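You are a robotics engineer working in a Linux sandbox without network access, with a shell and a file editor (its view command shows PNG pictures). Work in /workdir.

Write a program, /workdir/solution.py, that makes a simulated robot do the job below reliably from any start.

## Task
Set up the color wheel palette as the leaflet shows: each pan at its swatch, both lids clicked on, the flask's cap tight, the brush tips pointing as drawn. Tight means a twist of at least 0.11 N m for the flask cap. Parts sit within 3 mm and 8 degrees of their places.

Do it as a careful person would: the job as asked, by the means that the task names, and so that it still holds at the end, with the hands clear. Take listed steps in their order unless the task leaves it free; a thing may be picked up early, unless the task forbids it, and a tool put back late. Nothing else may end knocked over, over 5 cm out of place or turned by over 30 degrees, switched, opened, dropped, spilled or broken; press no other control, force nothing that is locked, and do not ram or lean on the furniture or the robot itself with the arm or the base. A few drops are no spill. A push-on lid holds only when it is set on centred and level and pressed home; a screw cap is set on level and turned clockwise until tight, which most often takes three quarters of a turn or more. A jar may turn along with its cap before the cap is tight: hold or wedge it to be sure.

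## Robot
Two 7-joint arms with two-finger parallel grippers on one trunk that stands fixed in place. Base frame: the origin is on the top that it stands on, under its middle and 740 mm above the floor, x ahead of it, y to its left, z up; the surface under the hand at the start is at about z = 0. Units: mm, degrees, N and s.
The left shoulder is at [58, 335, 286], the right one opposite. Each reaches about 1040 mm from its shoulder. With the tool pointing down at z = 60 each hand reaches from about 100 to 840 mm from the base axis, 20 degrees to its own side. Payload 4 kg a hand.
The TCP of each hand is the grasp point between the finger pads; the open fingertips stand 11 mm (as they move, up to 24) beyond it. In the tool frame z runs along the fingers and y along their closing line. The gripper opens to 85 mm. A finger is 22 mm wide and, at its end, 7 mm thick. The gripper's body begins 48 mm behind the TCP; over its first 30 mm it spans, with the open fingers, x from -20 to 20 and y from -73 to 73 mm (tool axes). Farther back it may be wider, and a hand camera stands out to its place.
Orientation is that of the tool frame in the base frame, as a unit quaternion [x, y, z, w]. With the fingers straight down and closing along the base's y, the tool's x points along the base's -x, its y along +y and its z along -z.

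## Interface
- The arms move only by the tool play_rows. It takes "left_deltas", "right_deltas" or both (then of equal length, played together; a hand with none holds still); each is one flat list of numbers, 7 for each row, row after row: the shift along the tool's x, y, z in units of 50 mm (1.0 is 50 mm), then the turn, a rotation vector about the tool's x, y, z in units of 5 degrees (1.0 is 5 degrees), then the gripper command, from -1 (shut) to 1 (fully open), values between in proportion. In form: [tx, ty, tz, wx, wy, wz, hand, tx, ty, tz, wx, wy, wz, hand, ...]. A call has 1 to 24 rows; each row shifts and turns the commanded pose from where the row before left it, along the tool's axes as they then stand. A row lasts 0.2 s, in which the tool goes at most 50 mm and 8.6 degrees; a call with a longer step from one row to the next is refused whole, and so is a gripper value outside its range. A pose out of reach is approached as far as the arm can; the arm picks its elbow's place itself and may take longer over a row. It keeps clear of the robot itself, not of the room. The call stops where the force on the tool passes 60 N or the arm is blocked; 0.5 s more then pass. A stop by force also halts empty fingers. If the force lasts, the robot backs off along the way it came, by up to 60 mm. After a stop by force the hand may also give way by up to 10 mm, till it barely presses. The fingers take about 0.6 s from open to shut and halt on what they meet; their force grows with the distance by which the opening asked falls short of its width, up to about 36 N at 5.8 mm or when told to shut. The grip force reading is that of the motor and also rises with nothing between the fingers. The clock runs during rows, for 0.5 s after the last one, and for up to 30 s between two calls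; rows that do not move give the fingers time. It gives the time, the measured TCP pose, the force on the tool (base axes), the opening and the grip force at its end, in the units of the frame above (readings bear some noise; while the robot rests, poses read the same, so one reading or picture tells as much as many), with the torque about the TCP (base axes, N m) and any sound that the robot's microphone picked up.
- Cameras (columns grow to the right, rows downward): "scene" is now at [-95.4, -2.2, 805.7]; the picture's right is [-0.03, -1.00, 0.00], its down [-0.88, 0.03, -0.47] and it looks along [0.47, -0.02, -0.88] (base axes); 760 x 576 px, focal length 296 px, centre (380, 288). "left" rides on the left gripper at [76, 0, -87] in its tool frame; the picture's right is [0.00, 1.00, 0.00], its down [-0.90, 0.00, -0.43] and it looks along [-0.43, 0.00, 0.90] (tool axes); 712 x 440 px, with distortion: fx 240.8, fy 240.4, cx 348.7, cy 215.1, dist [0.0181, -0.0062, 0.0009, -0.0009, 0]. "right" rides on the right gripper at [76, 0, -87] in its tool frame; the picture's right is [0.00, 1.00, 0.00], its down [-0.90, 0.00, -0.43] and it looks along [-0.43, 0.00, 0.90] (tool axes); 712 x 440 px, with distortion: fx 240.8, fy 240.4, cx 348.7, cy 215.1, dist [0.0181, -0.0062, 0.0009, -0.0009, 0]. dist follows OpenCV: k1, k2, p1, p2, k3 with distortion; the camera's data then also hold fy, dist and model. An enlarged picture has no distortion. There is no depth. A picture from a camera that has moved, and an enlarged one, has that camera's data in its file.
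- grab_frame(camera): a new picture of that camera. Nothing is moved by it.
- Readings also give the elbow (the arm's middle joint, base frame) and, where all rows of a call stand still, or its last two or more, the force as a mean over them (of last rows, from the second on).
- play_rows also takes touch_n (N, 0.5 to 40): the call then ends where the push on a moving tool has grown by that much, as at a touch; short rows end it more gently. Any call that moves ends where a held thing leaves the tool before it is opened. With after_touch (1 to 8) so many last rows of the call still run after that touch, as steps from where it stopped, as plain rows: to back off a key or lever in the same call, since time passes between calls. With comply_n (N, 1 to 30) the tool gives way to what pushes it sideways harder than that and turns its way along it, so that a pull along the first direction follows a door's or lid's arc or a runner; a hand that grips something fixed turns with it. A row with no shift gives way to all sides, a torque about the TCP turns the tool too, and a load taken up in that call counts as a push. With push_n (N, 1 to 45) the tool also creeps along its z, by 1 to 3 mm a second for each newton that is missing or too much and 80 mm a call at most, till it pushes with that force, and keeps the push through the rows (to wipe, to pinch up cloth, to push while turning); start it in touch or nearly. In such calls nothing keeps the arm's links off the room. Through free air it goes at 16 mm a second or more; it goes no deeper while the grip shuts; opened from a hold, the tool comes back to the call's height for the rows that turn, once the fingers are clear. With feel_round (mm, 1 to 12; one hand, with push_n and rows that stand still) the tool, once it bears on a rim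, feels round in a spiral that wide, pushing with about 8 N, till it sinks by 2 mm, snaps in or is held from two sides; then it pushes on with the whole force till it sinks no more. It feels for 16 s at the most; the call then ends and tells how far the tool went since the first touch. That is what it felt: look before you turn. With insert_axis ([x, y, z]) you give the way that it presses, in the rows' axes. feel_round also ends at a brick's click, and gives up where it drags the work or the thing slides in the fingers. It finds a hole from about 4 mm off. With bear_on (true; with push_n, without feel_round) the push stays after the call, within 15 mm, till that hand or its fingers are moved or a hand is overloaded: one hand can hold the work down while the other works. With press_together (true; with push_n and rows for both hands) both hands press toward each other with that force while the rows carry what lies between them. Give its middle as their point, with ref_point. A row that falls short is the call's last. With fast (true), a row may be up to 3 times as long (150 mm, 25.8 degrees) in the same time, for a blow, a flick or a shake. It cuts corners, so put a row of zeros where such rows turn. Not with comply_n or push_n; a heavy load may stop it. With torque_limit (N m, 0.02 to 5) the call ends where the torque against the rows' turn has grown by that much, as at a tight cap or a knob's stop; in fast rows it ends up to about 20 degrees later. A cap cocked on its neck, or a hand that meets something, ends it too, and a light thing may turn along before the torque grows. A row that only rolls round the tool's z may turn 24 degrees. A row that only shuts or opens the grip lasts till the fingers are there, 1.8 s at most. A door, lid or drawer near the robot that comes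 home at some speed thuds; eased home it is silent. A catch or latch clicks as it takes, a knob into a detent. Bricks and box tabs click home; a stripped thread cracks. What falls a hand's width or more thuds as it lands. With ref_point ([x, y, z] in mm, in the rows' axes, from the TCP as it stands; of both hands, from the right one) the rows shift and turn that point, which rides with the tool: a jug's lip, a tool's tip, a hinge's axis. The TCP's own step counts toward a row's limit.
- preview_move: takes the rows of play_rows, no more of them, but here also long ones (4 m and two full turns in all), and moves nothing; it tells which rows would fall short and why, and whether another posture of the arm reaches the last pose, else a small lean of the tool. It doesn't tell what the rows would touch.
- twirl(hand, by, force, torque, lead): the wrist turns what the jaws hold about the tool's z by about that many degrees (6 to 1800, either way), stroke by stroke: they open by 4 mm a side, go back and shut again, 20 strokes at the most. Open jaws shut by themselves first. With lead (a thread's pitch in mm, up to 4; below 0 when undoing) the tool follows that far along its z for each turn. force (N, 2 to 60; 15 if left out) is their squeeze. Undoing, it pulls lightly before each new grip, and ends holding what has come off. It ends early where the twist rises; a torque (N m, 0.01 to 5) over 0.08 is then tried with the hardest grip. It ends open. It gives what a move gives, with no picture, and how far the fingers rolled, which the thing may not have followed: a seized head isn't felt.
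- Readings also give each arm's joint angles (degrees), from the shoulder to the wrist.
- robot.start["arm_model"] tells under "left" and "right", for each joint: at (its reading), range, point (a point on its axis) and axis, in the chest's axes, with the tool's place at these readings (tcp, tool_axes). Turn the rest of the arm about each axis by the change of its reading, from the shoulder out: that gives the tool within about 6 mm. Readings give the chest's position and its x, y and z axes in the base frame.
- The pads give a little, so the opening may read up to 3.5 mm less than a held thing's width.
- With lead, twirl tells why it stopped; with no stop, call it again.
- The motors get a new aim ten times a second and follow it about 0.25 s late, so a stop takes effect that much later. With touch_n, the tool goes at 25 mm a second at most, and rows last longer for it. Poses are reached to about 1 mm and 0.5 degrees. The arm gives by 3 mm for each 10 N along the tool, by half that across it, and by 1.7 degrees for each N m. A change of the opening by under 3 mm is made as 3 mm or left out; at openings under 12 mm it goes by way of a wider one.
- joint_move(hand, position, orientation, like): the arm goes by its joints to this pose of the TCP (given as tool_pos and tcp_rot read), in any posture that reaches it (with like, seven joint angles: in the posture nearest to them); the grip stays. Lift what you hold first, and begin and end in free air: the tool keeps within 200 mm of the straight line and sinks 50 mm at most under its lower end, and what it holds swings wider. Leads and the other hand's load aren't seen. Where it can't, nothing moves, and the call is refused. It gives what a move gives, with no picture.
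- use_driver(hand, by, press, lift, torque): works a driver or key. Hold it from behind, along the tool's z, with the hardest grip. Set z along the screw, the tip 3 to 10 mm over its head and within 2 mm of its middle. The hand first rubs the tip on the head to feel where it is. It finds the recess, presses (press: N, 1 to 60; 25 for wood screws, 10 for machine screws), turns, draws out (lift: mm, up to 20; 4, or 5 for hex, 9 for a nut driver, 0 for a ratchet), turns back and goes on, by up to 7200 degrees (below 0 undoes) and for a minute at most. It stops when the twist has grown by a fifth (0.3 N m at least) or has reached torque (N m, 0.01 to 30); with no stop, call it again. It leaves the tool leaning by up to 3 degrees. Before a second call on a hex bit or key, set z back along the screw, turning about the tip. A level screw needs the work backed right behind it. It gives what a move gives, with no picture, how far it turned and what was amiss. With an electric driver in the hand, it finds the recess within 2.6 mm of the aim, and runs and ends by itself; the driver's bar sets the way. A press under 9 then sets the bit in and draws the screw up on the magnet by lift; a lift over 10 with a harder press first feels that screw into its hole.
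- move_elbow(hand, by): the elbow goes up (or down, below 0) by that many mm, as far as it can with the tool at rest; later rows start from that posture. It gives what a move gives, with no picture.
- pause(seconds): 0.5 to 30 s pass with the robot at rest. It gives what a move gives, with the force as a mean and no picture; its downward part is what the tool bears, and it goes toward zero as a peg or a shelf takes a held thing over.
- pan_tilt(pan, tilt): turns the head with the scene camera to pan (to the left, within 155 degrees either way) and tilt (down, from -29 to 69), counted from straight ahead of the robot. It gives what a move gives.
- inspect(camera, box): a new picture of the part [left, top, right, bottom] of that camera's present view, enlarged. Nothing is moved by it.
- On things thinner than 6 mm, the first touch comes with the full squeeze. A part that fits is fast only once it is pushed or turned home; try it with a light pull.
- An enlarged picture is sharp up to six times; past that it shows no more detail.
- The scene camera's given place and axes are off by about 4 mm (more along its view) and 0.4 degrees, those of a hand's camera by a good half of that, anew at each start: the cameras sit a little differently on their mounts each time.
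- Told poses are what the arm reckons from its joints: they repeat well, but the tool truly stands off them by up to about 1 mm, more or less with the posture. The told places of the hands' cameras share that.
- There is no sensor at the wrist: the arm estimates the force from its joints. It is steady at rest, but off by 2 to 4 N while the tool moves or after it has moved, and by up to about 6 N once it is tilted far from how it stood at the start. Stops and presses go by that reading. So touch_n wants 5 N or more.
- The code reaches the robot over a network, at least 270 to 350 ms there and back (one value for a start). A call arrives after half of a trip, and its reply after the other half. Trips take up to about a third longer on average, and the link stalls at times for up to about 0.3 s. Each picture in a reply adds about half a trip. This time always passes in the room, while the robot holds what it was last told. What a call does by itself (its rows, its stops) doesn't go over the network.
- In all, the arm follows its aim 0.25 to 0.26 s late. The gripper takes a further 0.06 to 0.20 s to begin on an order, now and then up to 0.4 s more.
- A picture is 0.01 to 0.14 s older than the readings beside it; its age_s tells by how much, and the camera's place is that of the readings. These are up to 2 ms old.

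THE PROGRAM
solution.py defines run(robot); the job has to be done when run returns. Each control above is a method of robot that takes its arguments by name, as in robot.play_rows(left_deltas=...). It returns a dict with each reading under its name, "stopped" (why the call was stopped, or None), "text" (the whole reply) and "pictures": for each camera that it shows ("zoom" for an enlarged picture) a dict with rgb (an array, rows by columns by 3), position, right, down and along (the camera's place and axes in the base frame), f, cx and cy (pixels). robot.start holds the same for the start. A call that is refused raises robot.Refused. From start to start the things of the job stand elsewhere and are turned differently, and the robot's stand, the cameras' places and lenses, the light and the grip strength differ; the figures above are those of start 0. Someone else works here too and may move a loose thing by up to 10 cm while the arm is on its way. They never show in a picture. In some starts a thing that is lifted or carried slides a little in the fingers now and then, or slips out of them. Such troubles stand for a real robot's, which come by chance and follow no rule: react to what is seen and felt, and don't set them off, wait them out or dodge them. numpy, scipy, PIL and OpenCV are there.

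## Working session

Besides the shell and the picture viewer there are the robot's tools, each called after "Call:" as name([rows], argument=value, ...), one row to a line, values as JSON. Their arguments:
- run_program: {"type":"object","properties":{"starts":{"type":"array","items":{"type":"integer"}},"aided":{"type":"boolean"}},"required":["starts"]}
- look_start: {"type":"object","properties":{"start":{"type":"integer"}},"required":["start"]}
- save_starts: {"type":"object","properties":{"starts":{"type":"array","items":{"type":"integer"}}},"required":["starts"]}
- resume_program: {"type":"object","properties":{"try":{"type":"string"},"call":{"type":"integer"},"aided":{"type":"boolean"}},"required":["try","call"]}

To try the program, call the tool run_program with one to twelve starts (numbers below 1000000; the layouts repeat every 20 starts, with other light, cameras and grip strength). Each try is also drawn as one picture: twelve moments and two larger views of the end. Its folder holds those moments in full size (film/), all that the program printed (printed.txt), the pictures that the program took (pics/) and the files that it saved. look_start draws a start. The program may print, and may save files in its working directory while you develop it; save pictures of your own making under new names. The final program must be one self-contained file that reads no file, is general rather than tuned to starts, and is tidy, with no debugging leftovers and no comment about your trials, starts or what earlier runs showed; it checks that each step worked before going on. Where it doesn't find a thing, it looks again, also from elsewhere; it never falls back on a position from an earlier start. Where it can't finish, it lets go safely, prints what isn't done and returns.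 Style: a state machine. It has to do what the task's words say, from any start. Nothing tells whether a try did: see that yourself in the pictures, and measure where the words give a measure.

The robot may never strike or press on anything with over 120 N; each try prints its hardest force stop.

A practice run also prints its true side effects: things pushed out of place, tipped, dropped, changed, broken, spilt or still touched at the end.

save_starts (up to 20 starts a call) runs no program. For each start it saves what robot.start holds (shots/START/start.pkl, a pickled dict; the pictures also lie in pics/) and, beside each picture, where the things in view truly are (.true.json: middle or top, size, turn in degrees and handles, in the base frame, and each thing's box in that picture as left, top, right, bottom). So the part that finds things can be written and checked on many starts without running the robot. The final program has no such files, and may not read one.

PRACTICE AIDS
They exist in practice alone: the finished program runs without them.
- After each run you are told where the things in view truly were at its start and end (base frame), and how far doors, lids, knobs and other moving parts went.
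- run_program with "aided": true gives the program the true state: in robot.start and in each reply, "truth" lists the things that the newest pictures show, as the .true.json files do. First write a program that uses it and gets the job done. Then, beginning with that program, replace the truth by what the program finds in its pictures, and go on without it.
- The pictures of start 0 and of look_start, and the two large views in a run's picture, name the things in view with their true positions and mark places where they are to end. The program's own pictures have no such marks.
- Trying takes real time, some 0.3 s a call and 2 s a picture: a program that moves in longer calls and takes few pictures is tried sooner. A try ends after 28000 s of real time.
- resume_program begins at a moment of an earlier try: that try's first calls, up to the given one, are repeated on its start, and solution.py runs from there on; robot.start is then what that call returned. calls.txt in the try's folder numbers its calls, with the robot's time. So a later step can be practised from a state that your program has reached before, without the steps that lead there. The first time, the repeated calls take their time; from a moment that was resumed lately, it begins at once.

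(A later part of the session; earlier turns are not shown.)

```bash
cd /workdir; cat src/17_find.py src/20_chain.py
```

```text
# ------------------------------------------------------------------ finding things

@dataclass(eq=False)
class Thing:
    kind: Kind
    frame: np.ndarray
    agreement: float
    unlike: dict    # for each tint of its kind, how unlike it looks
    grain: float    # the size of a pixel on it

    @property
    def solid(self):
        return self.kind.body.at(self.frame)

    @property
    def middle(self):
        return apply(self.frame, UP * self.kind.body.size[2] / 2)

    @property
    def oddness(self):
        return min(self.unlike.values())

    @property
    def merit(self):
        return self.agreement - 0.5 * self.oddness - tilt_of(self.frame) / 300

    def overlaps(self, other):
        return min(self.solid.distance(other.middle), other.solid.distance(self.middle)) < 2


def hue_of(colours):
    """Each colour's hue as a pure colour, and how much of it there is (0 for gray, up to 1)."""
    low, high = np.min(colours, -1, keepdims=True), np.max(colours, -1, keepdims=True)
    return (colours - low) / (high - low + 1), np.minimum((high - low) / (0.3 * high + 10), 1)[..., 0]


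def unlikeness(colours, wanted, white=None):
    """How unlike the colours are to the wanted ones; 0 is alike, 1 quite different."""
    (hue, strength), (wanted_hue, wanted_strength) = hue_of(colours), hue_of(np.array(wanted))
    if white is None:
        brightest, dimmest = np.max(colours, -1) / 160, np.max(colours, -1) / 330
    else:
        brightest = np.max(colours, -1) / np.maximum(white, 1)
        dimmest = brightest / np.interp(white, (230, 250), (1, 1.35))
    shade = np.max(wanted, -1) / 250
    return norm([np.minimum(strength, wanted_strength) * norm(hue - wanted_hue, axis=-1),
                 0.7 * (strength - wanted_strength),
                 1.5 * (shade - np.clip(shade, dimmest, brightest))], axis=0)


def as_thing(kind, view, frame, agreement=1.0):
    spots, whites = (apply(frame, points) for points in (kind.spots, kind.whites))
    colour = np.median(view.colours(spots), 0)
    white = np.percentile(view.colours(whites).max(1), 70) if len(whites) else None
    return Thing(kind, frame, agreement,
                 {tint: float(unlikeness(colour, wanted, white)) for tint, wanted in kind.tints.items()},
                 float(view.grain(frame[:3, 3])))


@functools.lru_cache(1)
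def patches(view):
    """Compact patches that stand out all around: their middle's pixel, length, width and yaw."""
    whiteness = cv2.GaussianBlur(view.rgb.min(2), (0, 0), 0.6)
    redness = cv2.GaussianBlur(view.rgb[..., 0].astype(np.float32) - view.rgb[..., 1], (0, 0), 2)
    roughness = cv2.morphologyEx(cv2.GaussianBlur(view.rgb, (0, 0), 1), cv2.MORPH_GRADIENT, np.ones((3, 3))).max(2)
    masks = itertools.chain((whiteness > level for level in (*range(14, 80, 6), *range(80, 250, 10))),
                            (redness > level for level in (-65, -50, -38, -28, 45, 65, 85, 110)),
                            (roughness > level for level in (5, 8, 13, 22)))
    found = []
    for mask in masks:
        for outline in cv2.findContours(mask.astype(np.uint8), cv2.RETR_LIST, cv2.CHAIN_APPROX_NONE)[0]:
            if not 36 < len(outline) < 2500:
                continue
            flat = view.onto(outline[:, 0], 15)[:, :2].astype(np.float32)
            middle, sides, yaw = cv2.minAreaRect(flat)
            if cv2.contourArea(flat) > 0.66 * sides[0] * sides[1] and min(sides) > 5:
                found.append((view.project(np.array([*middle, 15])), max(sides), min(sides),
                              yaw + 90 * (sides[1] > sides[0])))
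    return found


def patches_like(view, z, lengths, widths):
    """One place and yaw for each cluster of patches that have the size when at the level z."""
    clusters = []
    scale = (view.eye[2] - z) / (view.eye[2] - 15)
    for pixel, length, width, yaw in patches(view):
        if lengths[0] < length * scale < lengths[1] and widths[0] < width * scale < widths[1]:
            place = view.onto(pixel, z)
            near = [cluster for cluster in clusters if norm(cluster[0][0] - place) < 3.5]
            if near:
                near[0].append((place, yaw))
            else:
                clusters.append([(place, yaw)])
    return [cluster[len(cluster) // 2] for cluster in sorted(clusters, key=len, reverse=True)]


def find_wheel(view):
    """The wheel's frame from its ring of swatches, or None."""
    bearings = np.array([bearing for bearing, _ in PAINTS.values()])
    colours = np.array([colour for _, colour in PAINTS.values()])
    guesses = np.array([pose(place, yawed(yaw + 90 + flip)) @ pose([-114, 0, 0]) @ pose(rotation=yawed(-bearing))
                        for place, yaw in patches_like(view, WHEEL_TOP, (28, 44), (5, 13))
                        for flip in (0, 180) for bearing in bearings])
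    if not len(guesses):
        return None
    swatches, gaps = (apply(guesses, 114 * spokes(bearings + shift)) for shift in (0, 15))
    unlike = unlikeness(view.colours(swatches), colours, view.colours(gaps).min(-1))
    likeness = (np.maximum(1 - unlike / 0.7, 0) * view.sees(swatches)).sum(1)
    for best in np.argsort(-likeness)[:3]:
        if likeness[best] < 2.5:
            break
        frame = guesses[best]
        frame = best_guess(WHEEL[::5], view, tries(frame, frame[:3, 3], range(-6, 7), range(-6, 7),
                                                   [0], [0], [0], range(-3, 4)))
        for tilt in (0.1, 0.5):
            frame, agreement = fit(WHEEL, view, frame, (3, 3, 5, tilt, tilt, 2), 2)
        if agreement > 0.3:
            return frame
    return None


def by_its_ends(view, frame, turns):
    """A brush's frame slid along the line in which it shows, to where its handle's ends are seen."""
    middle = apply(frame, [-5, 0, 4.8])
    across = unit(np.cross(middle - view.eye, frame[:3, 0]))
    axes = np.column_stack([frame[:3, 0], across, np.cross(frame[:3, 0], across)])
    guesses = [tries(nudged(frame, np.append(np.zeros(3), frame[:3, 2] * angle), middle), middle,
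                     np.arange(-14, 14, 0.7), [0], (0, -2, 2, -4, 4, -7, 7), [0], [0], [0], axes=axes)
               for angle in turns]
    return best_guess(BRUSH.model[np.abs(BRUSH.model["point"][:, 0] + 1) > 50], view, np.concatenate(guesses))


def settle(kind, view, near, scope=1):
    """The part that lies within scope of the pose near, level or leaning."""
    few = kind.model[::1 if kind is BRUSH else 1 + len(kind.model) // 110]
    place, steps = apply(near, UP * kind.patch[0]), range(-scope, scope + 1)
    flat = pose(place - UP * kind.patch[0], yawed(yaw_of(near)))
    axes = flat[:3, :3]

    def fitted(guess, leeway):
        spread = (3, 3, 5, 0.1 if kind is BRUSH else leeway, leeway, 6)
        result = fit(kind.model, view, guess, spread, 1.5, axes)
        return fit(kind.model, view, by_its_ends(view, result[0], (0, 180)), spread, 1, axes) if kind is BRUSH else result

    frame, agreement = fitted(best_guess(few, view, tries(flat, place, steps, steps, [0], [0], [0], kind.yaws,
                                                          axes=axes)), 0.2)
    if 0.15 < agreement < 0.95:
        start = shifted(frame, place - apply(frame, UP * kind.patch[0])) if agreement < 0.5 else frame
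        pitches, rolls = range(-28, 29, 7), [0] if kind is BRUSH else range(-28, 29, 7)
        guesses = tries(start, apply(start, UP * kind.patch[0]), (-1, 0, 1), (-1, 0, 1), [0], rolls, pitches,
                        (-8, 0, 8) if kind in (PAN, FLASK) else [0], axes=axes)
        least = agreement + 0.05
        for guess in (near, best_guess(few, view, guesses)):
            leaning, better = fitted(guess, 8)
            if better > max(least, agreement):
                frame, agreement = leaning, better
    return as_thing(kind, view, frame, agreement)


def aligned(thing, frame):
    """Of the poses in which the thing looks the same, the one nearest to the frame."""
    turned = yaw_of(inv(thing.frame) @ frame)
    period = thing.kind.period
    return thing.frame @ pose(rotation=yawed(turned - wrapped(turned, period) if period else turned))


def centred(kind, held, planned):
    """A part's pose in the tool's frame once the pads have pushed it square and to their middle."""
    pitch = turn_of(held[:3, :3] @ planned[:3, :3].T)[1]
    return pose(held[:3, 3] * (1, 0, 1), turn([0, pitch, 0]) @ planned[:3, :3])


def gripped(kind, view, guess, tool, width):
    """The pose of the part in the fingers, where it may have slid and turned between the pads."""
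    x, y, _ = apply(inv(tool) @ guess, kind.model["point"]).T
    model, axes = kind.model[(x > 13) | (np.abs(y - np.mean(y)) < width / 2 - 0.6)], tool[:3, :3]
    frame, agreement = fit(model, view, guess, (2, 1, 0.7, 0.7, 3, 0.7), 2, axes)
    if agreement < 0.9:
        guesses = tries(guess, apply(tool, UP * 20), np.arange(-9, 9.1, 1), [0], np.arange(-3, 9.1, 1.5), [0],
                        np.arange(-6, 6.1) * (2 if kind is BRUSH else 5), [0], axes=axes)
        slid, better = fit(model, view, best_guess(model[::1 + len(model) // 100], view, guesses),
                           (2, 1, 3, 1, 5, 1), 1.5, axes)
        if better > agreement + 0.07:
            return slid, better
    return frame, agreement


def find_things(view, wheel):
    """The parts that the view shows on this side of the leaflets."""
    found = []
    for kind, ground in itertools.product(KINDS, (MAT_TOP / 2, WHEEL_TOP)):
        height, lengths, widths = kind.patch
        for place, yaw in patches_like(view, ground + kind.raised + height, lengths, widths):
            local = apply(inv(wheel), place) * (1, 1, 0)
            if local[0] > LEAFLET_FOOT or (BOARD.distance(local) <= 0) != (ground == WHEEL_TOP):
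                continue
            rough = as_thing(kind, view, pose(place - UP * height, yawed(yaw)))
            if rough.oddness < 0.55 and not any(other.merit > 0.75 and rough.overlaps(other) for other in found):
                thing = settle(kind, view, rough.frame, 1 if kind in (PAN, FLASK) else 5)
                if thing.merit > (0.62 if ground == WHEEL_TOP else 0.54):
                    found.append(thing)
    things = []
    for thing in sorted(found, key=lambda thing: 0.3 * (thing.kind is CAP) - thing.merit):
        if not any(thing.overlaps(other) for other in things):
            things.append(thing)
    return things


def lens_mount(views, wheels):
    """From the wheel as several views have it: how the camera sits off its told place, the wheel, the worst miss."""
    marks = 90 * spokes([0, 90, 180, 270])

    def misses(values):
        mount = pose(values[:3], turn(values[3:6]))
        true = apply(pose([*values[6:8], WHEEL_TOP], yawed(values[8])), marks)
        seen = [apply(view.told @ mount @ inv(view.frame) @ wheel, marks) for view, wheel in zip(views, wheels)]
        return np.append(seen - true, values[:6] * np.repeat([0.1, 1], 3))

    solved = least_squares(misses, [0, 0, 0, 0, 0, 0, *wheels[0][:2, 3], yaw_of(wheels[0])])
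    return (pose(solved.x[:3], turn(solved.x[3:6])), pose([*solved.x[6:8], WHEEL_TOP], yawed(solved.x[8])),
            np.abs(solved.fun).max())


# ------------------------------------------------------------------ kinematics

class Chain:
    """An arm's seven joints; its methods work on many postures at once."""

    def __init__(self, model, chest):
        self.limits = np.array(model["range"], float)
        self.points = apply(chest, model["point"])
        self.axes = unit(np.array(model["axis"]) @ chest[:3, :3].T)
        tool_axes = Rotation.from_matrix(np.transpose(model["tool_axes"])).as_matrix()
        self.tool = chest @ pose(model["tcp"], tool_axes)
        tools, points, axes = self.forward(-np.array([model["at"]]))
        self.tool, self.points, self.axes = tools[0], points[0], axes[0]
        self.shoulder = self.points[1]

    def forward(self, postures):
        """The tool's pose, and a point and the direction of each joint's axis."""
        count = len(postures)
        rotation, origin = np.tile(np.eye(3), (count, 1, 1)), np.zeros((count, 3))
        points, axes = np.empty((count, 7, 3)), np.empty((count, 7, 3))
        for joint, angle in enumerate(np.radians(postures).T[:, :, None, None]):
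            cross = np.cross(np.eye(3), self.axes[joint])
            points[:, joint] = rotation @ self.points[joint] + origin
            axes[:, joint] = rotation @ self.axes[joint]
            rotation = rotation @ (np.eye(3) + np.sin(angle) * cross
                                   + (1 - np.cos(angle)) * cross @ cross)
            origin = points[:, joint] - rotation @ self.points[joint]
        return pose(origin, rotation) @ self.tool, points, axes

    def follow(self, postures, goals, rounds=2):
        """The least joint motion toward the goals, as the arm makes it, and what is missed."""
        for _ in range(rounds):
            tools, points, axes = self.forward(postures)
            twist = goals[:, :3, :3] @ np.swapaxes(tools[:, :3, :3], 1, 2)
            error = np.hstack([(goals[:, :3, 3] - tools[:, :3, 3]) / 300,
                               (twist[:, [2, 0, 1], [1, 2, 0]] - twist[:, [1, 2, 0], [2, 0, 1]]) / 2])
            effect = np.concatenate([np.cross(axes, tools[:, None, :3, 3] - points) / 300, axes], 2)
            square = np.swapaxes(effect, 1, 2) @ effect + 1e-5 * np.eye(6)
            step = (effect @ np.linalg.solve(square, error[..., None]))[..., 0]
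            postures = postures + np.clip(np.degrees(step), -25, 25)
        return postures, norm(error, axis=1) * 300

    def reach(self, goals, swivels):
        """Elbow-up postures for the goals, with the upper arm rolled by the swivels."""
        wrists = apply(goals, [apply(inv(self.tool), self.points[5])])[:, 0]
        toward = wrists - self.shoulder
        postures = np.zeros((len(goals), 7))
        bearing = np.degrees(np.arctan2(toward[:, 1], toward[:, 0])) * np.sign(self.axes[0, 2])
        postures[:, 0], postures[:, 1] = bearing + 0.7 * swivels, 25
        postures[:, 2], postures[:, 3] = swivels, 110
        free = [0, 1, 3]
        for _ in range(8):
            _, points, axes = self.forward(postures)
            effect = np.cross(axes[:, free], points[:, [5]] - points[:, free])
            square = np.swapaxes(effect, 1, 2) @ effect + np.eye(3)
            step = (effect @ np.linalg.solve(square, (wrists - points[:, 5])[..., None]))[..., 0]
            postures[:, free] += np.clip(np.degrees(step), -25, 25)
        forearm = self.forward(postures)[0][:, :3, :3] @ self.tool[:3, :3].T
        rest = np.swapaxes(forearm, 1, 2) @ goals[:, :3, :3] @ self.tool[:3, :3].T
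        angles = np.degrees(np.stack([np.arctan2(rest[:, 1, 2], rest[:, 0, 2]),
                                      np.arccos(np.clip(rest[:, 2, 2], -1, 1)),
                                      np.arctan2(rest[:, 2, 1], -rest[:, 2, 0])], 1))
        postures[:, 4:] = angles * np.sign(self.axes[[4, 5, 6], [2, 1, 2]])
        postures, missed = self.follow(postures, goals)
        return wrapped(postures), missed

    def slack(self, postures):
        """Degrees left to the nearest joint limit or to a stretched-out wrist."""
        room = np.minimum(postures - self.limits[:, 0], self.limits[:, 1] - postures)
        room[:, 3] *= 3
        return np.minimum(room.min(1), 1.5 * np.abs(postures[:, 5]) - 8)
```

```bash
cd /workdir; cat src/30_robot.py src/40_plan.py
```

```text
# ------------------------------------------------------------------ the robot

class Setback(Exception):
    """A move or a check did not work out."""


def tip_reach(opening):
    """How far the fingertips stand beyond the TCP."""
    return float(np.interp(opening, [20, 32, 44, 60, 85], [24, 23.2, 21.8, 18.5, 10.7]))


def gripper(opening):
    """The solids of the palm and the fingers, in the tool's frame."""
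    tip, half, palm = tip_reach(opening), opening / 2, 64 + opening / 9
    return [block((-20, 20), (-palm, palm), (-78, -48)),
            *(block((-x, x), (side * (half + inner), side * (half + outer)), (tip - top, tip - bottom))
              for x, inner, outer, bottom, top in ((11, 0, 7, 0, 38), (11, 3, 14, 7, 38), (14, 0, 34, 36, 72))
              for side in (-1, 1))]


WRIST = np.vstack([solid.skin(18) for solid in (
    post(0, 0, 40, (-140, -78)), block((60, 96), (-16, 16), (-115, -80)),
    block((-57, -28), (-25, 25), (-130, -86)), block((-46, 72), (-46, 46), (-165, -140)),
    post(0, 0, 48, (-300, -165)))])
TRUNK = [post(0, 0, 60, (0, 80)), block((0, 80), (-32, 32), (0, 80)), post(0, 0, 35, (0, 800)),
         post(60, 333, 48, (0, 340)), post(60, -333, 48, (0, 340))]
SWIVELS = (-55, -30, -80)
TRAVEL_HEIGHT = 140.0    # of the fingertips; a move by the joints may sink 50 under it
WIDE_OPEN = 85.0


@functools.lru_cache(32)
def hand_points(opening):
    """Points on the hand, and the room that each is given."""
    skin = np.vstack([solid.skin(6) for solid in gripper(opening)])
    return np.vstack([skin, WRIST]), np.repeat([0, 7], [len(skin), len(WRIST)])


def clearance(tools, opening, solids):
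    """The hand's least distance from the solids."""
    points, room = hand_points(round(opening))
    points = apply(np.reshape(tools, (-1, 4, 4)), points)
    return min((solid.distance(points) - room).min() for solid in solids)


class Camera:
    """Takes enlarged pictures, alone or joined to one view."""

    def __init__(self, robot, name):
        self.robot, self.name, self.mount = robot, name, np.eye(4)
        self.whole = View([robot.start["pictures"][name]])

    def look(self, frame, points, tiles=(1, 1), blinds=()):
        """A view of the points, for which the camera stands at frame."""
        self.whole.frame = frame
        size, tiles = self.whole.size, np.array(tiles)
        pixels = np.clip(self.whole.project(points), 0, size)
        stride = 0.96 * (tiles - 1) + 1
        tile = size * min(max(1 / 6, *(np.ptp(pixels, axis=0) / stride / size)), *(1 / stride))
        corner = np.clip((pixels.min(0) + pixels.max(0) - tile * stride) / 2, 0, size - tile * stride)
        pictures = []
        for index in itertools.product(*map(range, tiles)):
            low = np.floor(np.maximum(corner + 0.96 * tile * index, 0))
            box = [*low, *np.minimum(low + np.round(tile), size)]
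            pictures.append(self.robot.inspect(camera=self.name, box=list(map(int, box)))["pictures"]["zoom"])
        return View(pictures, self.mount, blinds)


def around(place, radius):
    return place + radius * spokes(range(0, 360, 30))


GROUND = grid(range(20, 561, 30), range(-630, 631, 30), [15])


class Arm:
    """An arm with its hand and camera. It keeps the commanded pose, on which rows build."""

    def __init__(self, robot, side):
        self.robot, self.side, self.sign, self.reply = robot, side, 1 if side == "left" else -1, robot.start
        chest = pose(robot.start["chest position"], np.transpose(robot.start["chest axes"]))
        self.chain = Chain(robot.start["arm_model"][side], chest)
        self.camera = Camera(robot, side)
        self.lens = inv(self.tool) @ self.camera.whole.told
        self.aim, self.opening, self.holds, self.heard = self.tool, WIDE_OPEN, None, ""
        self.home = pose([350, self.sign * 500, 280], tool_down(self.sign * 30))

    def read(self, name):
        return self.reply[f"{self.side}_{name}"]

    @property
    def tool(self):
        return pose(self.read("tool_pos"), Rotation.from_quat(self.read("tcp_rot")).as_matrix())

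    @property
    def tip(self):
        return apply(self.tool, UP * tip_reach(self.read("width")))

    def look(self, points, tiles=(1, 1)):
        blinds = [solid.at(self.tool) for solid in gripper(self.read("width") + 2)]
        return self.camera.look(self.tool @ self.lens, points, tiles, blinds)

    def gazes(self, place, height, yaws):
        """Poses of the tool, at the height, in which its camera is aimed at the place."""
        tools = pose(rotation=np.array([tool_down(yaw, lean) for yaw in yaws for lean in (0, 20)]))
        eyes, ways = (tools @ self.lens)[:, :3, 3], (tools @ self.lens)[:, :3, 2]
        return shifted(tools, place - eyes - ways * (place[2] - height - eyes[:, 2:]) / ways[:, 2:])

    def vantages(self):
        """Postures from which the hand looks over its side of the table, and how well each shows each GROUND point."""
        places = grid(range(150, 451, 75), self.sign * np.arange(-50, 551, 100), [220])
        axes = [tool_down(yaw, lean) for yaw in range(0, 360, 45) for lean in (0, 25)]
        tools = pose(places[:, None], np.array(axes)).reshape(-1, 4, 4)
        postures, missed = self.chain.reach(tools, np.full(len(tools), SWIVELS[0]))
        good = [n for n in np.flatnonzero((missed < 1) & (self.chain.slack(postures) > 10))
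                if clearance(tools[n], WIDE_OPEN, TRUNK) > 25]
        self.camera.whole.frame, eyes = self.lens, (tools[good] @ self.lens)[:, None, :3, 3]
        seen = self.camera.whole.sees(apply(inv(tools[good]), GROUND), gripper(WIDE_OPEN))
        for solid in TRUNK:
            seen &= ~solid.hides(eyes, GROUND)
        return postures[good], seen * np.interp(unit(eyes - GROUND)[..., 2], (0.6, 0.85), (0, 1))

    def play(self, frames, **options):
        """Moves through the poses; tells whether a touch ended it."""
        for first in range(0, len(frames), 24):
            chunk = frames[first:first + 24]
            steps = inv([self.aim, *chunk[:-1]]) @ chunk
            rows = np.column_stack([steps[:, :3, 3] / 50, turn_of(steps[:, :3, :3]) / 5,
                                    np.full(len(chunk), 2 * self.opening / WIDE_OPEN - 1)])
            self.reply = self.robot.play_rows(**{f"{self.side}_deltas": rows.ravel().tolist()}, **options)
            self.heard += str(self.reply.get("heard") or "")
            stopped, short = self.reply["stopped"], "out of reach" in self.reply["text"]
            self.aim = self.tool if stopped or short else chunk[-1]
            if self.holds and self.read("width") < self.holds - 5:
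                self.holds = None
                raise Setback("it slipped out of the fingers")
            if stopped and "as much as was asked" in stopped:
                return True
            if stopped or short:
                raise Setback(stopped or "a pose is out of reach")
        return False

    def line(self, *goals, step=25.0, spin=0.0, **options):
        """Moves straight from goal to goal, turning by about spin on the way to the last."""
        frames = [self.aim]
        for goal in goals:
            twist = spin if goal is goals[-1] else 0.0
            angle = np.hypot(twist, angle_between(frames[-1], goal))
            count = int(max(norm(goal[:3, 3] - frames[-1][:3, 3]) / step, angle / 7)) + 1
            frames.extend(between(frames[-1], goal, np.arange(1, count + 1) / count, twist))
        return self.play(np.array(frames[1:]), **options)

    def lift(self, by, **options):
        return self.line(shifted(self.aim, UP * by), **options)

    def true_to(self, goal):
        """The pose to command for the goal, given how the tool now stands off its command."""
        return shifted(goal, (self.aim - self.tool)[:3, 3] * (1, 1, 0))

    def grip(self, opening):
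        self.opening, self.holds = float(np.clip(opening, 0, WIDE_OPEN)), None
        self.play(self.aim[None])

    def take(self, width):
        """Shuts the fingers on a thing of that width."""
        self.grip(0)
        if abs(self.read("width") - width) > 3.5:
            raise Setback("the fingers did not close on it")
        self.holds, self.heard = self.read("width"), ""

    def twirl(self, **options):
        """Turns what the fingers hold, stroke by stroke; tells by how much."""
        self.holds = None
        self.reply = self.robot.twirl(hand=self.side, **options)
        self.aim, self.opening = self.tool, self.read("width")
        return abs(self.reply["fingers rolled"])

    def rise(self):
        """Brings the empty hand up to where it can travel, and opens it."""
        if self.tip[2] < TRAVEL_HEIGHT - 15:
            self.lift(TRAVEL_HEIGHT - self.tip[2], step=35)
        if self.opening < WIDE_OPEN:
            self.grip(WIDE_OPEN)

    def postures_at(self, goals):
        postures, missed = self.chain.reach(np.repeat(goals, len(SWIVELS), 0), np.tile(SWIVELS, len(goals)))
        return postures[missed < 1]

    def travel(self, postures, solids):
        """Goes by the joints to the handiest of the postures that it can reach on a clear way."""
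        self.rise()
        slack = self.chain.slack(postures)
        for height in (0, 300) if (slack > 1).any() else ():
            if height:
                self.lift(max(height - self.aim[2, 3], 40), step=35)
            now = np.array(self.read("joint angles"))
            cost = np.abs(postures - now).max(1) + 8 * np.maximum(25 - slack, 0)
            for posture in postures[[index for index in np.argsort(cost) if slack[index] > 1][:6]]:
                way = self.chain.forward(np.linspace(now, posture, 14))[0]
                if clearance(way[1:], WIDE_OPEN, solids) > 5 and self.swing(way[-1], posture):
                    return
        raise Setback("there is no clear way for the arm")

    def swing(self, goal, posture):
        try:
            self.reply = self.robot.joint_move(hand=self.side, position=goal[:3, 3].tolist(), like=posture.tolist(),
                                               orientation=Rotation.from_matrix(goal[:3, :3]).as_quat().tolist())
        except self.robot.Refused:
            return False
        self.aim = self.tool
        if self.reply["stopped"]:
            raise Setback(self.reply["stopped"])
        return True

    def park(self, solids):
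        if norm(self.tool[:3, 3] - self.home[:3, 3]) > 20:
            self.travel(self.postures_at(self.home[None]), solids)


# ------------------------------------------------------------------ planning a move

@dataclass
class Plan:
    arm: Arm
    grasp: np.ndarray      # the tool in the part's frame
    width: float           # of the part, between the pads
    opening: float         # of the fingers on their way to it
    posture: np.ndarray    # of the arm where it looks at the part
    twist: np.ndarray      # the part in its seat's frame
    spin: float            # the turn about the vertical on the way there
    height: float          # of the part's foot on that way


def backed(tools, height):
    """The tool drawn back along its own axis by the given height."""
    return shifted(tools, tools[..., :3, 2] / tools[..., 2:3, 2] * np.asarray(height)[..., None])


def lookouts(tools):
    return backed(tools, TRAVEL_HEIGHT + 24 - tools[..., 2, 3])


def grasps(thing, floor):
    """The ways to take a part by its sides above the floor, each with the part's width there and a cost."""
    kind, size = thing.kind, thing.kind.body.size
    found, highest = [], 4 if kind is BRUSH else size[2] - 2
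    for yaw, lean in itertools.product(range(0, 360, 180 if kind is BRUSH else 90 if kind.period else 20),
                                       (0, 10, 20, 30, 40, -10, -20)):
        width, axes = size[0 if yaw % 180 == 90 else 1], tool_down(yaw, lean)
        corners = grid((-11, 11), (-width / 2 - 12, width / 2 + 12), [0]) @ axes.T
        usual = min(kind.hold + max(-corners[:, 2].min() - 1, 0), highest)
        height = max(usual, (floor + 1.3 - apply(thing.frame, corners)[:, 2].min()) / thing.frame[2, 2])
        if height <= highest:
            cost = abs(lean) * (3 if kind in (CAP, BRUSH) else 0.8) + 12 * (width > size[1]) + 5 * (height - usual)
            found.append((pose(UP * height - axes[:, 2] * tip_reach(width), axes), width, cost))
    if not found:
        raise Setback("the fingers cannot get at it")
    return [np.array(column) for column in zip(*found)]


def plan_move(arms, thing, seat, floor, height, solids, shunned):
    """The easiest way to bring the thing to its seat, with its foot carried at the height."""
    kind = thing.kind
    holds, widths, hold_costs = grasps(thing, floor)
    twists = pose(rotation=yawed(np.arange(0, 360, kind.period or 30)))
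    options = []
    for arm in arms:
        if arm.sign * thing.frame[1, 3] < -220:
            continue
        chain = arm.chain
        hold, swivel = np.indices((len(holds), len(SWIVELS))).reshape(2, -1)
        picks = thing.frame @ holds[hold]
        postures, missed = chain.reach(picks, np.take(SWIVELS, swivel))
        looking, missed_there = chain.follow(postures, lookouts(picks), 5)
        slack = np.minimum(chain.slack(postures), chain.slack(looking))
        good = np.flatnonzero((np.maximum(missed, missed_there) < 1) & (slack > 4))
        if not len(good):
            continue
        pick, twist, long_way = grid(good, range(len(twists)), range(2)).astype(int).T
        places = seat @ twists[twist] @ holds[hold[pick]]
        spins = wrapped(yaw_of(places @ inv(picks[pick])))
        spins -= 360 * np.sign(spins) * long_way
        useful = np.abs(spins) < (270 if kind.period else 130)
        pick, twist, places, spins = (each[useful] for each in (pick, twist, places, spins))
        starts = shifted(picks[pick], UP * (height - thing.frame[2, 3]))
        ends = shifted(places, UP * (height - seat[2, 3]))
        moving, slack = postures[pick], slack[pick]
        for goals in (*(between(starts, ends, share, spins) for share in np.linspace(0, 1, 13)), places):
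            moving, missed = chain.follow(moving, goals, 3)
            slack = np.minimum(slack, np.where(missed < 3, chain.slack(moving), -1))
        costs = (hold_costs[hold[pick]] + 1.2 * np.maximum(20 - slack, 0) + 0.04 * np.abs(spins)
                 + 0.02 * np.abs(looking[pick] - arm.read("joint angles")).max(1) + 2 * (swivel[pick] > 0)
                 + 20 * (arm.sign * (thing.frame[1, 3] - seat[1, 3]) < 0))
        for other, tool in shunned:
            costs += 25 * (other is arm) * (angle_between(picks[pick], tool) < 25)
        options += [(costs[n], Plan(arm, holds[hold[pick[n]]], widths[hold[pick[n]]], 0, looking[pick[n]],
                                    twists[twist[n]], spins[n], height), starts[n], ends[n])
                    for n in np.flatnonzero(slack > 4)]
    return roomiest(sorted(options, key=lambda option: option[0]), thing, seat, solids)


def roomiest(options, thing, seat, solids):
    """Of the options in the order of their cost, the best when the room for the hand counts too."""
    known = {}

    def room(tool, opening):
        key = (np.round(tool, 2) + 0).tobytes(), opening
        if key not in known:
            known[key] = clearance(tool, opening, solids)
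        return known[key]

    best, least = None, np.inf
    for cost, plan, start, end in options:
        if cost >= least:
            break
        pick, place = thing.frame @ plan.grasp, seat @ plan.twist @ plan.grasp
        plan.opening = plan.width + (14 if room(pick, plan.width + 14) > 3 else 8)
        rooms = np.array([room(pick, plan.opening), room(place, plan.width + 7), room(lookouts(pick), WIDE_OPEN) - 5])
        cost += 6 * np.maximum(4 - rooms, 0).sum()
        if cost < least and rooms.min() > 0.3:
            if clearance(between(start, end, np.linspace(0, 1, 7), plan.spin), plan.width, solids) > 0.3:
                best, least = plan, cost
    if best is None:
        raise Setback("no hand can bring it to its place")
    return best
```

```bash
cd /workdir; cat src/50_job.py
```

```text
# ------------------------------------------------------------------ the job

class State(Enum):
    SURVEY = auto()
    CALIBRATE = auto()
    CHOOSE = auto()
    SEARCH = auto()
    APPROACH = auto()
    GRASP = auto()
    CARRY = auto()
    SEAT = auto()
    RELEASE = auto()
    PRESS = auto()
    SCREW = auto()
    UNSCREW = auto()
    VERIFY = auto()
    RECOVER = auto()
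    INSPECT = auto()
    END = auto()


MOST_SETBACKS = 12    # for one step, and for the work between the steps
MOST_INSPECTIONS = 3
TOUCH = 7.0
LID_PUSH = 38.0
CAP_TORQUE, CAP_PITCH = 0.17, 2.4
LEAST_TURN = 270.0    # of a cap that is not cocked


class Job:
    """The state machine. Each state is a method that returns the next state or raises a Setback."""

    def __init__(self, robot):
        self.robot, self.head = robot, Camera(robot, "scene")
        self.arms = [Arm(robot, side) for side in ("left", "right")]
        self.arm, self.uncalibrated = self.arms[0], self.arms[::-1]
        self.steps, self.things, self.wheel = leaflet(), [], None
        self.step = self.thing = self.plan = None
        self.held = None    # the part in the tool's frame
        self.spot = None    # where the part was last known to be
        self.shunned, self.looked_from, self.setbacks, self.inspections = [], [], 0, 0

    def run(self):
        state = State.SURVEY
        while state is not State.END:
            try:
                state = getattr(self, state.name.lower())()
            except (Setback, self.robot.Refused) as trouble:
                self.count(state, trouble)
                state = State.RECOVER if self.setbacks < MOST_SETBACKS else State.END
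        self.finish()

    def count(self, state, trouble):
        """Books a setback on the step, or on the whole job when there is no step to go on with."""
        print(f"{self.step.name if self.step else 'palette'}, {state.name.lower()}: {trouble}")
        account = self.step if self.step and self.step.setbacks < MOST_SETBACKS else self
        account.setbacks += MOST_SETBACKS // 2 if state in (State.SURVEY, State.SEARCH) else 1

    # ---- what is known of the table

    def seat_of(self, step):
        return self.wheel @ (step.under.placed @ step.seat if step.under else step.seat)

    def placed(self, *but):
        return [step.kind.body.at(self.wheel @ step.placed) for step in self.steps
                if step.placed is not None and step not in but]

    def solids(self, but=None):
        if self.wheel is None:
            return TRUNK
        return [*(thing.solid for thing in self.things if thing is not but), *self.placed(),
                *(solid.at(self.wheel) for solid in FIXTURES), *TRUNK]

    def floor_at(self, thing):
        """The height under which the fingertips would meet what the thing lies on."""
        lowest = thing.solid.skin(50)[:, 2].min()
        local = apply(inv(self.wheel), thing.middle) * (1, 1, 0)
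        ground = WHEEL_TOP + 4.5 * (norm(local) < 115) if BOARD.distance(local) <= 0 else MAT_TOP
        return np.clip(ground, lowest - 6 * (thing.kind is BRUSH), lowest + 4.5 * (ground > WHEEL_TOP))

    def height_over(self, thing, seat):
        """The height at which the thing's foot passes all that is on the way to its seat."""
        way = np.linspace(thing.frame[:3, 3], seat[:3, 3], 30)
        tops = [WHEEL_TOP + 14.5, thing.frame[2, 3], seat[2, 3] + thing.kind.sunk]
        for solid in (*self.placed(), *(other.solid for other in self.things if other is not thing)):
            way[:, 2] = solid.frame[2, 3]
            if solid.distance(way).min() < (110 if thing.kind is BRUSH else 55):
                tops.append(solid.skin(50)[:, 2].max())
        return max(tops) + 12

    def take_stock(self, view):
        """Brings the list of loose parts up to date with the view."""
        placed = self.placed()
        found = [thing for thing in find_things(view, self.wheel)
                 if not any(solid.distance(thing.middle) < 2 for solid in placed)]
        for old in self.things:
            new = next((thing for thing in found if thing.overlaps(old)), None)
            if new is None and view.sees(apply(old.frame, old.kind.spots), [*placed, *TRUNK]).all():
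                old = settle(old.kind, view, old.frame, 8)
                if old.merit > 0.45 and not any(old.overlaps(thing) for thing in found):
                    found.append(old)
            elif new is None:
                found.append(old)
            elif old.grain < 0.7 * new.grain and norm(new.middle - old.middle) < 4 + 12 * new.grain:
                found[found.index(new)] = old
        self.things = found

    def parts_for(self, step):
        """The loose parts that suit the step, when all of their kind are dealt out by their colours."""
        wanted = [other for other in self.steps if other.kind is step.kind and other.placed is None]
        things = [thing for thing in self.things if thing.kind is step.kind]
        costs = np.reshape([min(thing.unlike[other.tint], 0.7) - 0.2 * thing.merit
                            for other in wanted for thing in things], (len(wanted), len(things)))
        return [things[column] for row, column in zip(*linear_sum_assignment(costs))
                if wanted[row].tint == step.tint and things[column].unlike[step.tint] < 0.6]

    def part_for(self, step):
        """Of the parts that suit the step, the nearest to the spot or else to its seat."""
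        place = self.seat_of(step)[:3, 3] if self.spot is None else self.spot
        return min(self.parts_for(step), key=lambda thing: norm(thing.middle - place), default=None)

    # ---- looking

    def park(self, but=None):
        """Takes the hands out of the way, the working one first."""
        for arm in sorted(self.arms, key=lambda arm: arm is not self.arm):
            if arm is not but:
                self.arm = arm
                arm.park(self.solids())

    def go(self, arm, postures):
        """Makes the arm the working one and brings it to one of the postures."""
        self.park(but=arm)
        self.arm = arm
        arm.travel(postures, self.solids())

    def gaze(self, arm, place, radius, height, yaws, tiles=(1, 1)):
        self.go(arm, arm.postures_at(arm.gazes(place, height, yaws)))
        return arm.look(around(place, radius), tiles)

    def overview(self):
        with contextlib.suppress(Setback):
            self.park()
        self.robot.pan_tilt(pan=0, tilt=62)
        frame = View([self.robot.grab_frame(camera="scene")["pictures"]["scene"]]).told
        return self.head.look(frame, grid((0, 560), (-600, 600), [0]), (3, 2))

    def sweep(self, weights, count):
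        """Hands' views, each from a fresh vantage that shows most of the ground that still weighs."""
        for _ in range(count):
            gains = {(arm, index): gain * (1.3 if arm is self.arm else 1) for arm in self.arms
                     for index, gain in enumerate(arm.vantages[1] @ weights) if (arm, index) not in self.looked_from}
            self.looked_from.append(max(gains, key=gains.get))
            arm, index = self.looked_from[-1]
            posture, shown = (each[index] for each in arm.vantages)
            try:
                self.go(arm, posture[None])
            except Setback as trouble:
                print(f"a view is left out: {trouble}")
                continue
            yield arm.look(GROUND[shown * weights >= 0.2 * max(shown * weights)], (2, 2))
            weights = weights * (1 - 0.8 * shown)

    def views(self, spot=None):
        """Views of the table, each from elsewhere, beginning around the spot."""
        distances = norm(GROUND - ([300, 0, 0] if spot is None else spot), axis=1)
        if spot is not None:
            yield from self.sweep(np.exp(-(distances / 100) ** 2), 3)
        yield self.overview()
        yield from self.sweep(np.exp(-distances / 500), 14)

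    def sight_wheel(self, view, blinds=()):
        """Measures the wheel in a hand's view."""
        guess = pose([*self.wheel[:2, 3], WHEEL_TOP], yawed(yaw_of(self.wheel)))
        wheel, agreement = fit(WHEEL, view, guess, (2, 2, 1.5, 0.3, 0.3, 1), blinds=[*self.placed(), *blinds])
        if agreement < 0.4:
            raise Setback("the palette is not where it was")
        self.wheel = wheel

    def sight_held(self):
        """Measures the part in the fingers and the wheel under it, in one picture."""
        arm, kind = self.arm, self.step.kind
        guess = arm.tool @ self.held
        marks = around(self.seat_of(self.step)[:3, 3], 100 if kind is BRUSH else 45)
        view = arm.look(np.vstack([marks, around(apply(guess, UP * kind.patch[0]), max(kind.body.size[:2]) / 2 + 8)]))
        frame, agreement = gripped(kind, view, guess, arm.tool, self.plan.width)
        if agreement < 0.4:
            raise Setback("it does not show in the fingers")
        self.held = inv(arm.tool) @ frame
        self.sight_wheel(view, [kind.body.at(frame)])

    def sits(self, step, view, leeway=1.0):
        """The step's part as the view has it, and whether it sits in its seat."""
        seat = shifted(self.seat_of(step), -UP * step.kind.drawn_on)
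        thing = settle(step.kind, view.behind(self.placed(step, step.under)), seat, 2)
        off = inv(seat) @ thing.frame
        turned = abs(wrapped(yaw_of(off), step.kind.period)) if step.kind.period else 0
        worst = max(norm(off[:2, 3]) / 2, abs(off[2, 3]) / 1.8, tilt_of(off) / 5, turned / 5)
        return thing, thing.agreement > 0.35 and thing.unlike[step.tint] < 0.7 and worst < leeway

    # ---- poses of the tool

    def over_seat(self, height):
        """The tool's pose with the held part at the height over its seat."""
        return shifted(self.seat_of(self.step), UP * height) @ self.plan.twist @ inv(self.held)

    def height_of_held(self):
        return (self.arm.tool @ self.held - self.seat_of(self.step))[2, 3]

    def upright(self, height, opening):
        """The tool pointing straight down, with its fingertips at the height over the seat."""
        yaw = yaw_of(self.arm.aim @ pose(rotation=tool_down(0).T))
        return pose(self.seat_of(self.step)[:3, 3] + UP * (height + tip_reach(opening)), tool_down(yaw))

    # ---- the states

    def survey(self):
        for view in self.views():
            self.wheel = find_wheel(view)
            if self.wheel is not None:
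                self.take_stock(view)
                return State.CALIBRATE
        raise Setback("it was not found")

    def calibrate(self):
        """Finds how a hand's camera truly sits, from three views of the wheel."""
        arm, views, wheels = self.uncalibrated[0], [], []
        for yaws in ((70, 50, 30), (0, -15, 15), (-70, -50, -30)):
            views.append(self.gaze(arm, self.wheel[:3, 3], 120, 165 + 5 * self.setbacks, arm.sign * np.array(yaws)))
            wheels.append(find_wheel(views[-1]))
            if wheels[-1] is None:
                raise Setback("a hand's camera does not find it")
        mount, self.wheel, miss = lens_mount(views, wheels)
        if miss > 2:
            raise Setback("a hand's views of it disagree")
        arm.camera.mount = mount
        self.uncalibrated.remove(arm)
        return State.CALIBRATE if self.uncalibrated else State.CHOOSE

    def choose(self):
        """Takes up the first step that is still open."""
        step = next((step for step in self.steps if step.placed is None and step.setbacks < MOST_SETBACKS
                     and (step.under is None or step.under.placed is not None)), None)
        if step is not self.step:
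            self.step, self.spot, self.shunned, self.looked_from = step, None, [], []
        if step is None:
            return State.INSPECT
        self.thing = self.part_for(step)
        return State.SEARCH if self.thing is None else State.APPROACH

    def search(self):
        for view in self.views(self.spot):
            wheel = find_wheel(view)
            if wheel is not None and norm((wheel - self.wheel)[:2, 3]) > 2 + 20 * view.grain(wheel[:3, 3]) ** 2:
                self.wheel = pose([*wheel[:2, 3], WHEEL_TOP], yawed(yaw_of(wheel)))
            self.take_stock(view)
            if self.part_for(self.step):
                return State.CHOOSE
        raise Setback("it was not found")

    def approach(self):
        """Goes over the part, and plans anew till the plan rests on a look from there."""
        for _ in range(5):
            thing, seat = self.thing, self.seat_of(self.step)
            self.spot, self.plan = thing.middle, None
            self.plan = plan = plan_move(self.arms, thing, seat, self.floor_at(thing), self.height_over(thing, seat),
                                         self.solids(thing), self.shunned)
            arm = plan.arm
            if (arm is self.arm and thing.grain < 0.5 and np.abs(plan.posture - arm.read("joint angles")).max() < 12
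                    and norm((lookouts(thing.frame @ plan.grasp) - arm.tool)[:3, 3]) < 30):
                return State.GRASP
            self.go(arm, plan.posture[None])
            self.take_stock(arm.look(around(thing.middle, 115 if thing.kind is BRUSH else 90)))
            self.plan, self.thing = None, self.part_for(self.step)
            if self.thing is None:
                return State.SEARCH
        raise Setback("it is not seen twice in one place")

    def grasp(self):
        """Looks at the part from close by, feels for the ground beside it, and takes it."""
        arm, plan, thing, kind = self.arm, self.plan, self.thing, self.step.kind
        pick, over = thing.frame @ plan.grasp, kind.body.size[2] - kind.hold + 14
        arm.opening = plan.opening
        arm.line(lookouts(pick), backed(pick, over), step=30)
        near = settle(kind, arm.look(around(thing.middle, 70 if kind is BRUSH else 32)), thing.frame, 3)
        frame = aligned(near, thing.frame)
        self.things.remove(thing)
        if near.merit > 0.45:
            self.things.append(near)
        if near not in self.parts_for(self.step) or norm(near.middle - thing.middle) > 8 \
                or angle_between(frame, thing.frame) > 10:
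            self.plan = None
            raise Setback("it is not where it was seen")
        self.things.remove(near)
        near.frame, self.thing = frame, near
        pick, growth = frame @ plan.grasp, tip_reach(plan.width) - tip_reach(plan.opening)
        arm.line(arm.true_to(backed(pick, over - 10)))
        arm.line(arm.true_to(backed(pick, -growth - 3)), step=4, touch_n=TOUCH)
        higher = max(arm.tool[2, 3] + growth + 0.8 - pick[2, 3], 0)
        if higher > 4.5:
            raise Setback("the fingers met something")
        arm.line(arm.true_to(backed(pick, higher)))
        arm.take(plan.width)
        self.held = centred(kind, inv(arm.tool) @ frame, inv(plan.grasp))
        return State.CARRY

    def carry(self):
        arm, plan = self.arm, self.plan
        arm.lift(plan.height - self.thing.frame[2, 3], step=12)
        arm.line(self.over_seat(plan.height - self.seat_of(self.step)[2, 3]), spin=plan.spin)
        return State.SEAT

    def seat(self):
        """Lines the part up over its seat and lowers it in by feel."""
        arm, kind, misses = self.arm, self.step.kind, 0
        for _ in range(10):
            self.sight_held()
            goal = self.over_seat(kind.sunk + 3)
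            if clearance(self.over_seat(1), self.plan.width, self.solids()) < 0:
                raise Setback("it has slid too far in the fingers")
            off = ((arm.tool - goal) @ self.held)[:3, 3]
            if norm(off[:2]) > 1.0 or abs(off[2]) > 2 or angle_between(arm.tool, goal) > 2:
                arm.line(arm.true_to(shifted(goal, UP * 4)))
                arm.line(arm.true_to(goal), step=2)
                continue
            highest = max(kind.sunk - (2.3 if misses < 2 else 1.1), 1.8)
            arm.line(*(arm.true_to(self.over_seat(height)) for height in (kind.sunk + 1, -6)), step=1.5, touch_n=TOUCH)
            if self.height_of_held() > highest:
                arm.lift(-6, step=1.2, touch_n=TOUCH + 2)
            if -3.5 < self.height_of_held() <= highest:
                return State.SCREW if kind is CAP else State.RELEASE
            misses += 1
            arm.lift(kind.sunk + 3 - (arm.aim @ self.held - self.seat_of(self.step))[2, 3])
        raise Setback("it does not go into its seat")

    def release(self):
        self.spot, self.held = self.seat_of(self.step)[:3, 3], None
        self.arm.grip(self.plan.width + 7)
        return State.PRESS if self.step.kind is LID else State.VERIFY

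    def press(self):
        """Presses the lid home with the shut fingers."""
        arm, top = self.arm, LID.body.size[2]
        arm.lift(top + 12)
        arm.grip(0)
        arm.line(self.upright(top + 5, 0))
        arm.line(arm.true_to(self.upright(top - 28, 0)), step=1.5, touch_n=LID_PUSH)
        arm.line(self.upright(top + 3, 0), step=8)
        arm.grip(LID.body.size[0] + 14)
        return State.VERIFY

    def screw(self):
        """Turns the cap till it is tight."""
        arm, width, turned = self.arm, CAP.body.size[0], 0
        self.spot, self.held = self.seat_of(self.step)[:3, 3], None
        upright = self.upright(CAP.hold, width)
        if angle_between(arm.tool, upright) > 1.5:
            arm.grip(width + 10)
            arm.line(arm.true_to(upright), step=3)
        for _ in range(3):
            turned += arm.twirl(by=720, torque=CAP_TORQUE, lead=CAP_PITCH)
            if arm.reply["stopped"]:
                break
        if "torque asked for" in str(arm.reply["stopped"]) and turned > LEAST_TURN:
            arm.grip(width + 14)
            return State.VERIFY
        self.count(State.SCREW, "it does not get tight on its thread")
        return State.UNSCREW if self.step.setbacks < MOST_SETBACKS else State.RECOVER

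    def unscrew(self):
        """Takes a cocked cap off again."""
        arm = self.arm
        arm.twirl(by=-1440, lead=-CAP_PITCH)
        arm.take(CAP.body.size[0])
        self.held = inv(self.upright(CAP.hold, arm.holds)) @ self.seat_of(self.step) @ self.plan.twist
        arm.line(self.over_seat(CAP.sunk + 10), step=4)
        return State.SEAT

    def verify(self):
        """Lifts the hand off the part and sees whether it sits in its seat."""
        arm, step, seat = self.arm, self.step, self.seat_of(self.step)
        arm.lift(seat[2, 3] + step.kind.body.size[2] + 14 - arm.tip[2])
        view = arm.look(around(self.spot, 100 if step.kind is BRUSH else 50))
        self.sight_wheel(view, [step.kind.body.at(seat)])
        thing, sits = self.sits(step, view, 2 if step.under else 1)
        if not sits or step.kind is LID and "snap" not in arm.heard:
            if thing.merit > 0.5:
                self.things.append(thing)
            raise Setback("it did not click" if sits else "it does not sit in its seat")
        seat = inv(self.wheel) @ self.seat_of(step)
        step.placed = shifted(seat, (inv(self.wheel) @ thing.frame - seat)[:3, 3] * (1, 1, 0))
        self.plan = None
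        return State.CHOOSE

    def recover(self):
        """Sets down what the hand holds, draws it up, and looks anew."""
        arm = self.arm
        if self.plan is not None:
            self.shunned.append((self.plan.arm, self.thing.frame @ self.plan.grasp))
        if arm.holds:
            self.put_back()
        elif self.held is not None:
            self.spot = arm.tip * (1, 1, 0) + UP * WHEEL_TOP
        self.held = self.plan = None
        if arm.opening == 0:
            arm.grip(arm.read("width") + 7)
        arm.rise()
        if self.uncalibrated:
            return State.SURVEY
        return State.SEARCH if self.step and self.step.setbacks < MOST_SETBACKS else State.CHOOSE

    def put_back(self):
        """Sets the held part down where it was taken; if that has failed once, where it is."""
        arm, plan = self.arm, self.plan
        self.plan, self.spot = None, arm.tip * (1, 1, 0) + UP * WHEEL_TOP
        if plan is not None:
            self.spot, back = self.thing.middle, self.thing.frame @ plan.grasp
            high = shifted(back, UP * (plan.height - self.thing.frame[2, 3]))
            arm.lift(max(high[2, 3] - arm.aim[2, 3], 0), step=12)
            arm.line(high, spin=0 if norm((high - arm.aim)[:2, 3]) < 5 else -plan.spin)
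        arm.lift(-max(arm.tip[2], 0), step=3, touch_n=TOUCH)
        arm.grip(arm.holds + 7)

    def inspect(self):
        """Looks the palette over; what is not seen in its seat from any of three sides is taken up again."""
        covered = [step.under for step in self.steps if step.placed is not None]
        doubted = [step for step in self.steps if step.placed is not None and step not in covered]
        for yaws in ((0, -20, 20), (60, 80, 40), (-60, -80, -40)):
            if doubted:
                view = self.gaze(self.arm, apply(self.wheel, [0, -30, 0]), 165, 190, yaws, (2, 2))
                self.sight_wheel(view)
                doubted = [step for step in doubted if not self.sits(step, view, 2)[1]]
        for step in doubted:
            print(f"{step.name}, inspect: it is no longer in its seat")
            step.placed = None
        for step in self.steps:
            step.setbacks = 0
        self.inspections += 1
        done = all(step.placed is not None for step in self.steps)
        return State.END if done or self.inspections >= MOST_INSPECTIONS else State.CHOOSE

    def finish(self):
        """Lets go safely, clears the hands away, and tells what is not done."""
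        for arm in sorted(self.arms, key=lambda arm: arm is not self.arm):
            try:
                if arm.holds:
                    self.put_back()
                arm.park(self.solids())
            except (Setback, self.robot.Refused) as trouble:
                print(f"{arm.side} hand, clearing away: {trouble}")
        undone = [step.name for step in self.steps if step.placed is None]
        print(f"Not done: {', '.join(undone)}." if undone else "The palette is set up.")


def run(robot):
    Job(robot).run()
```

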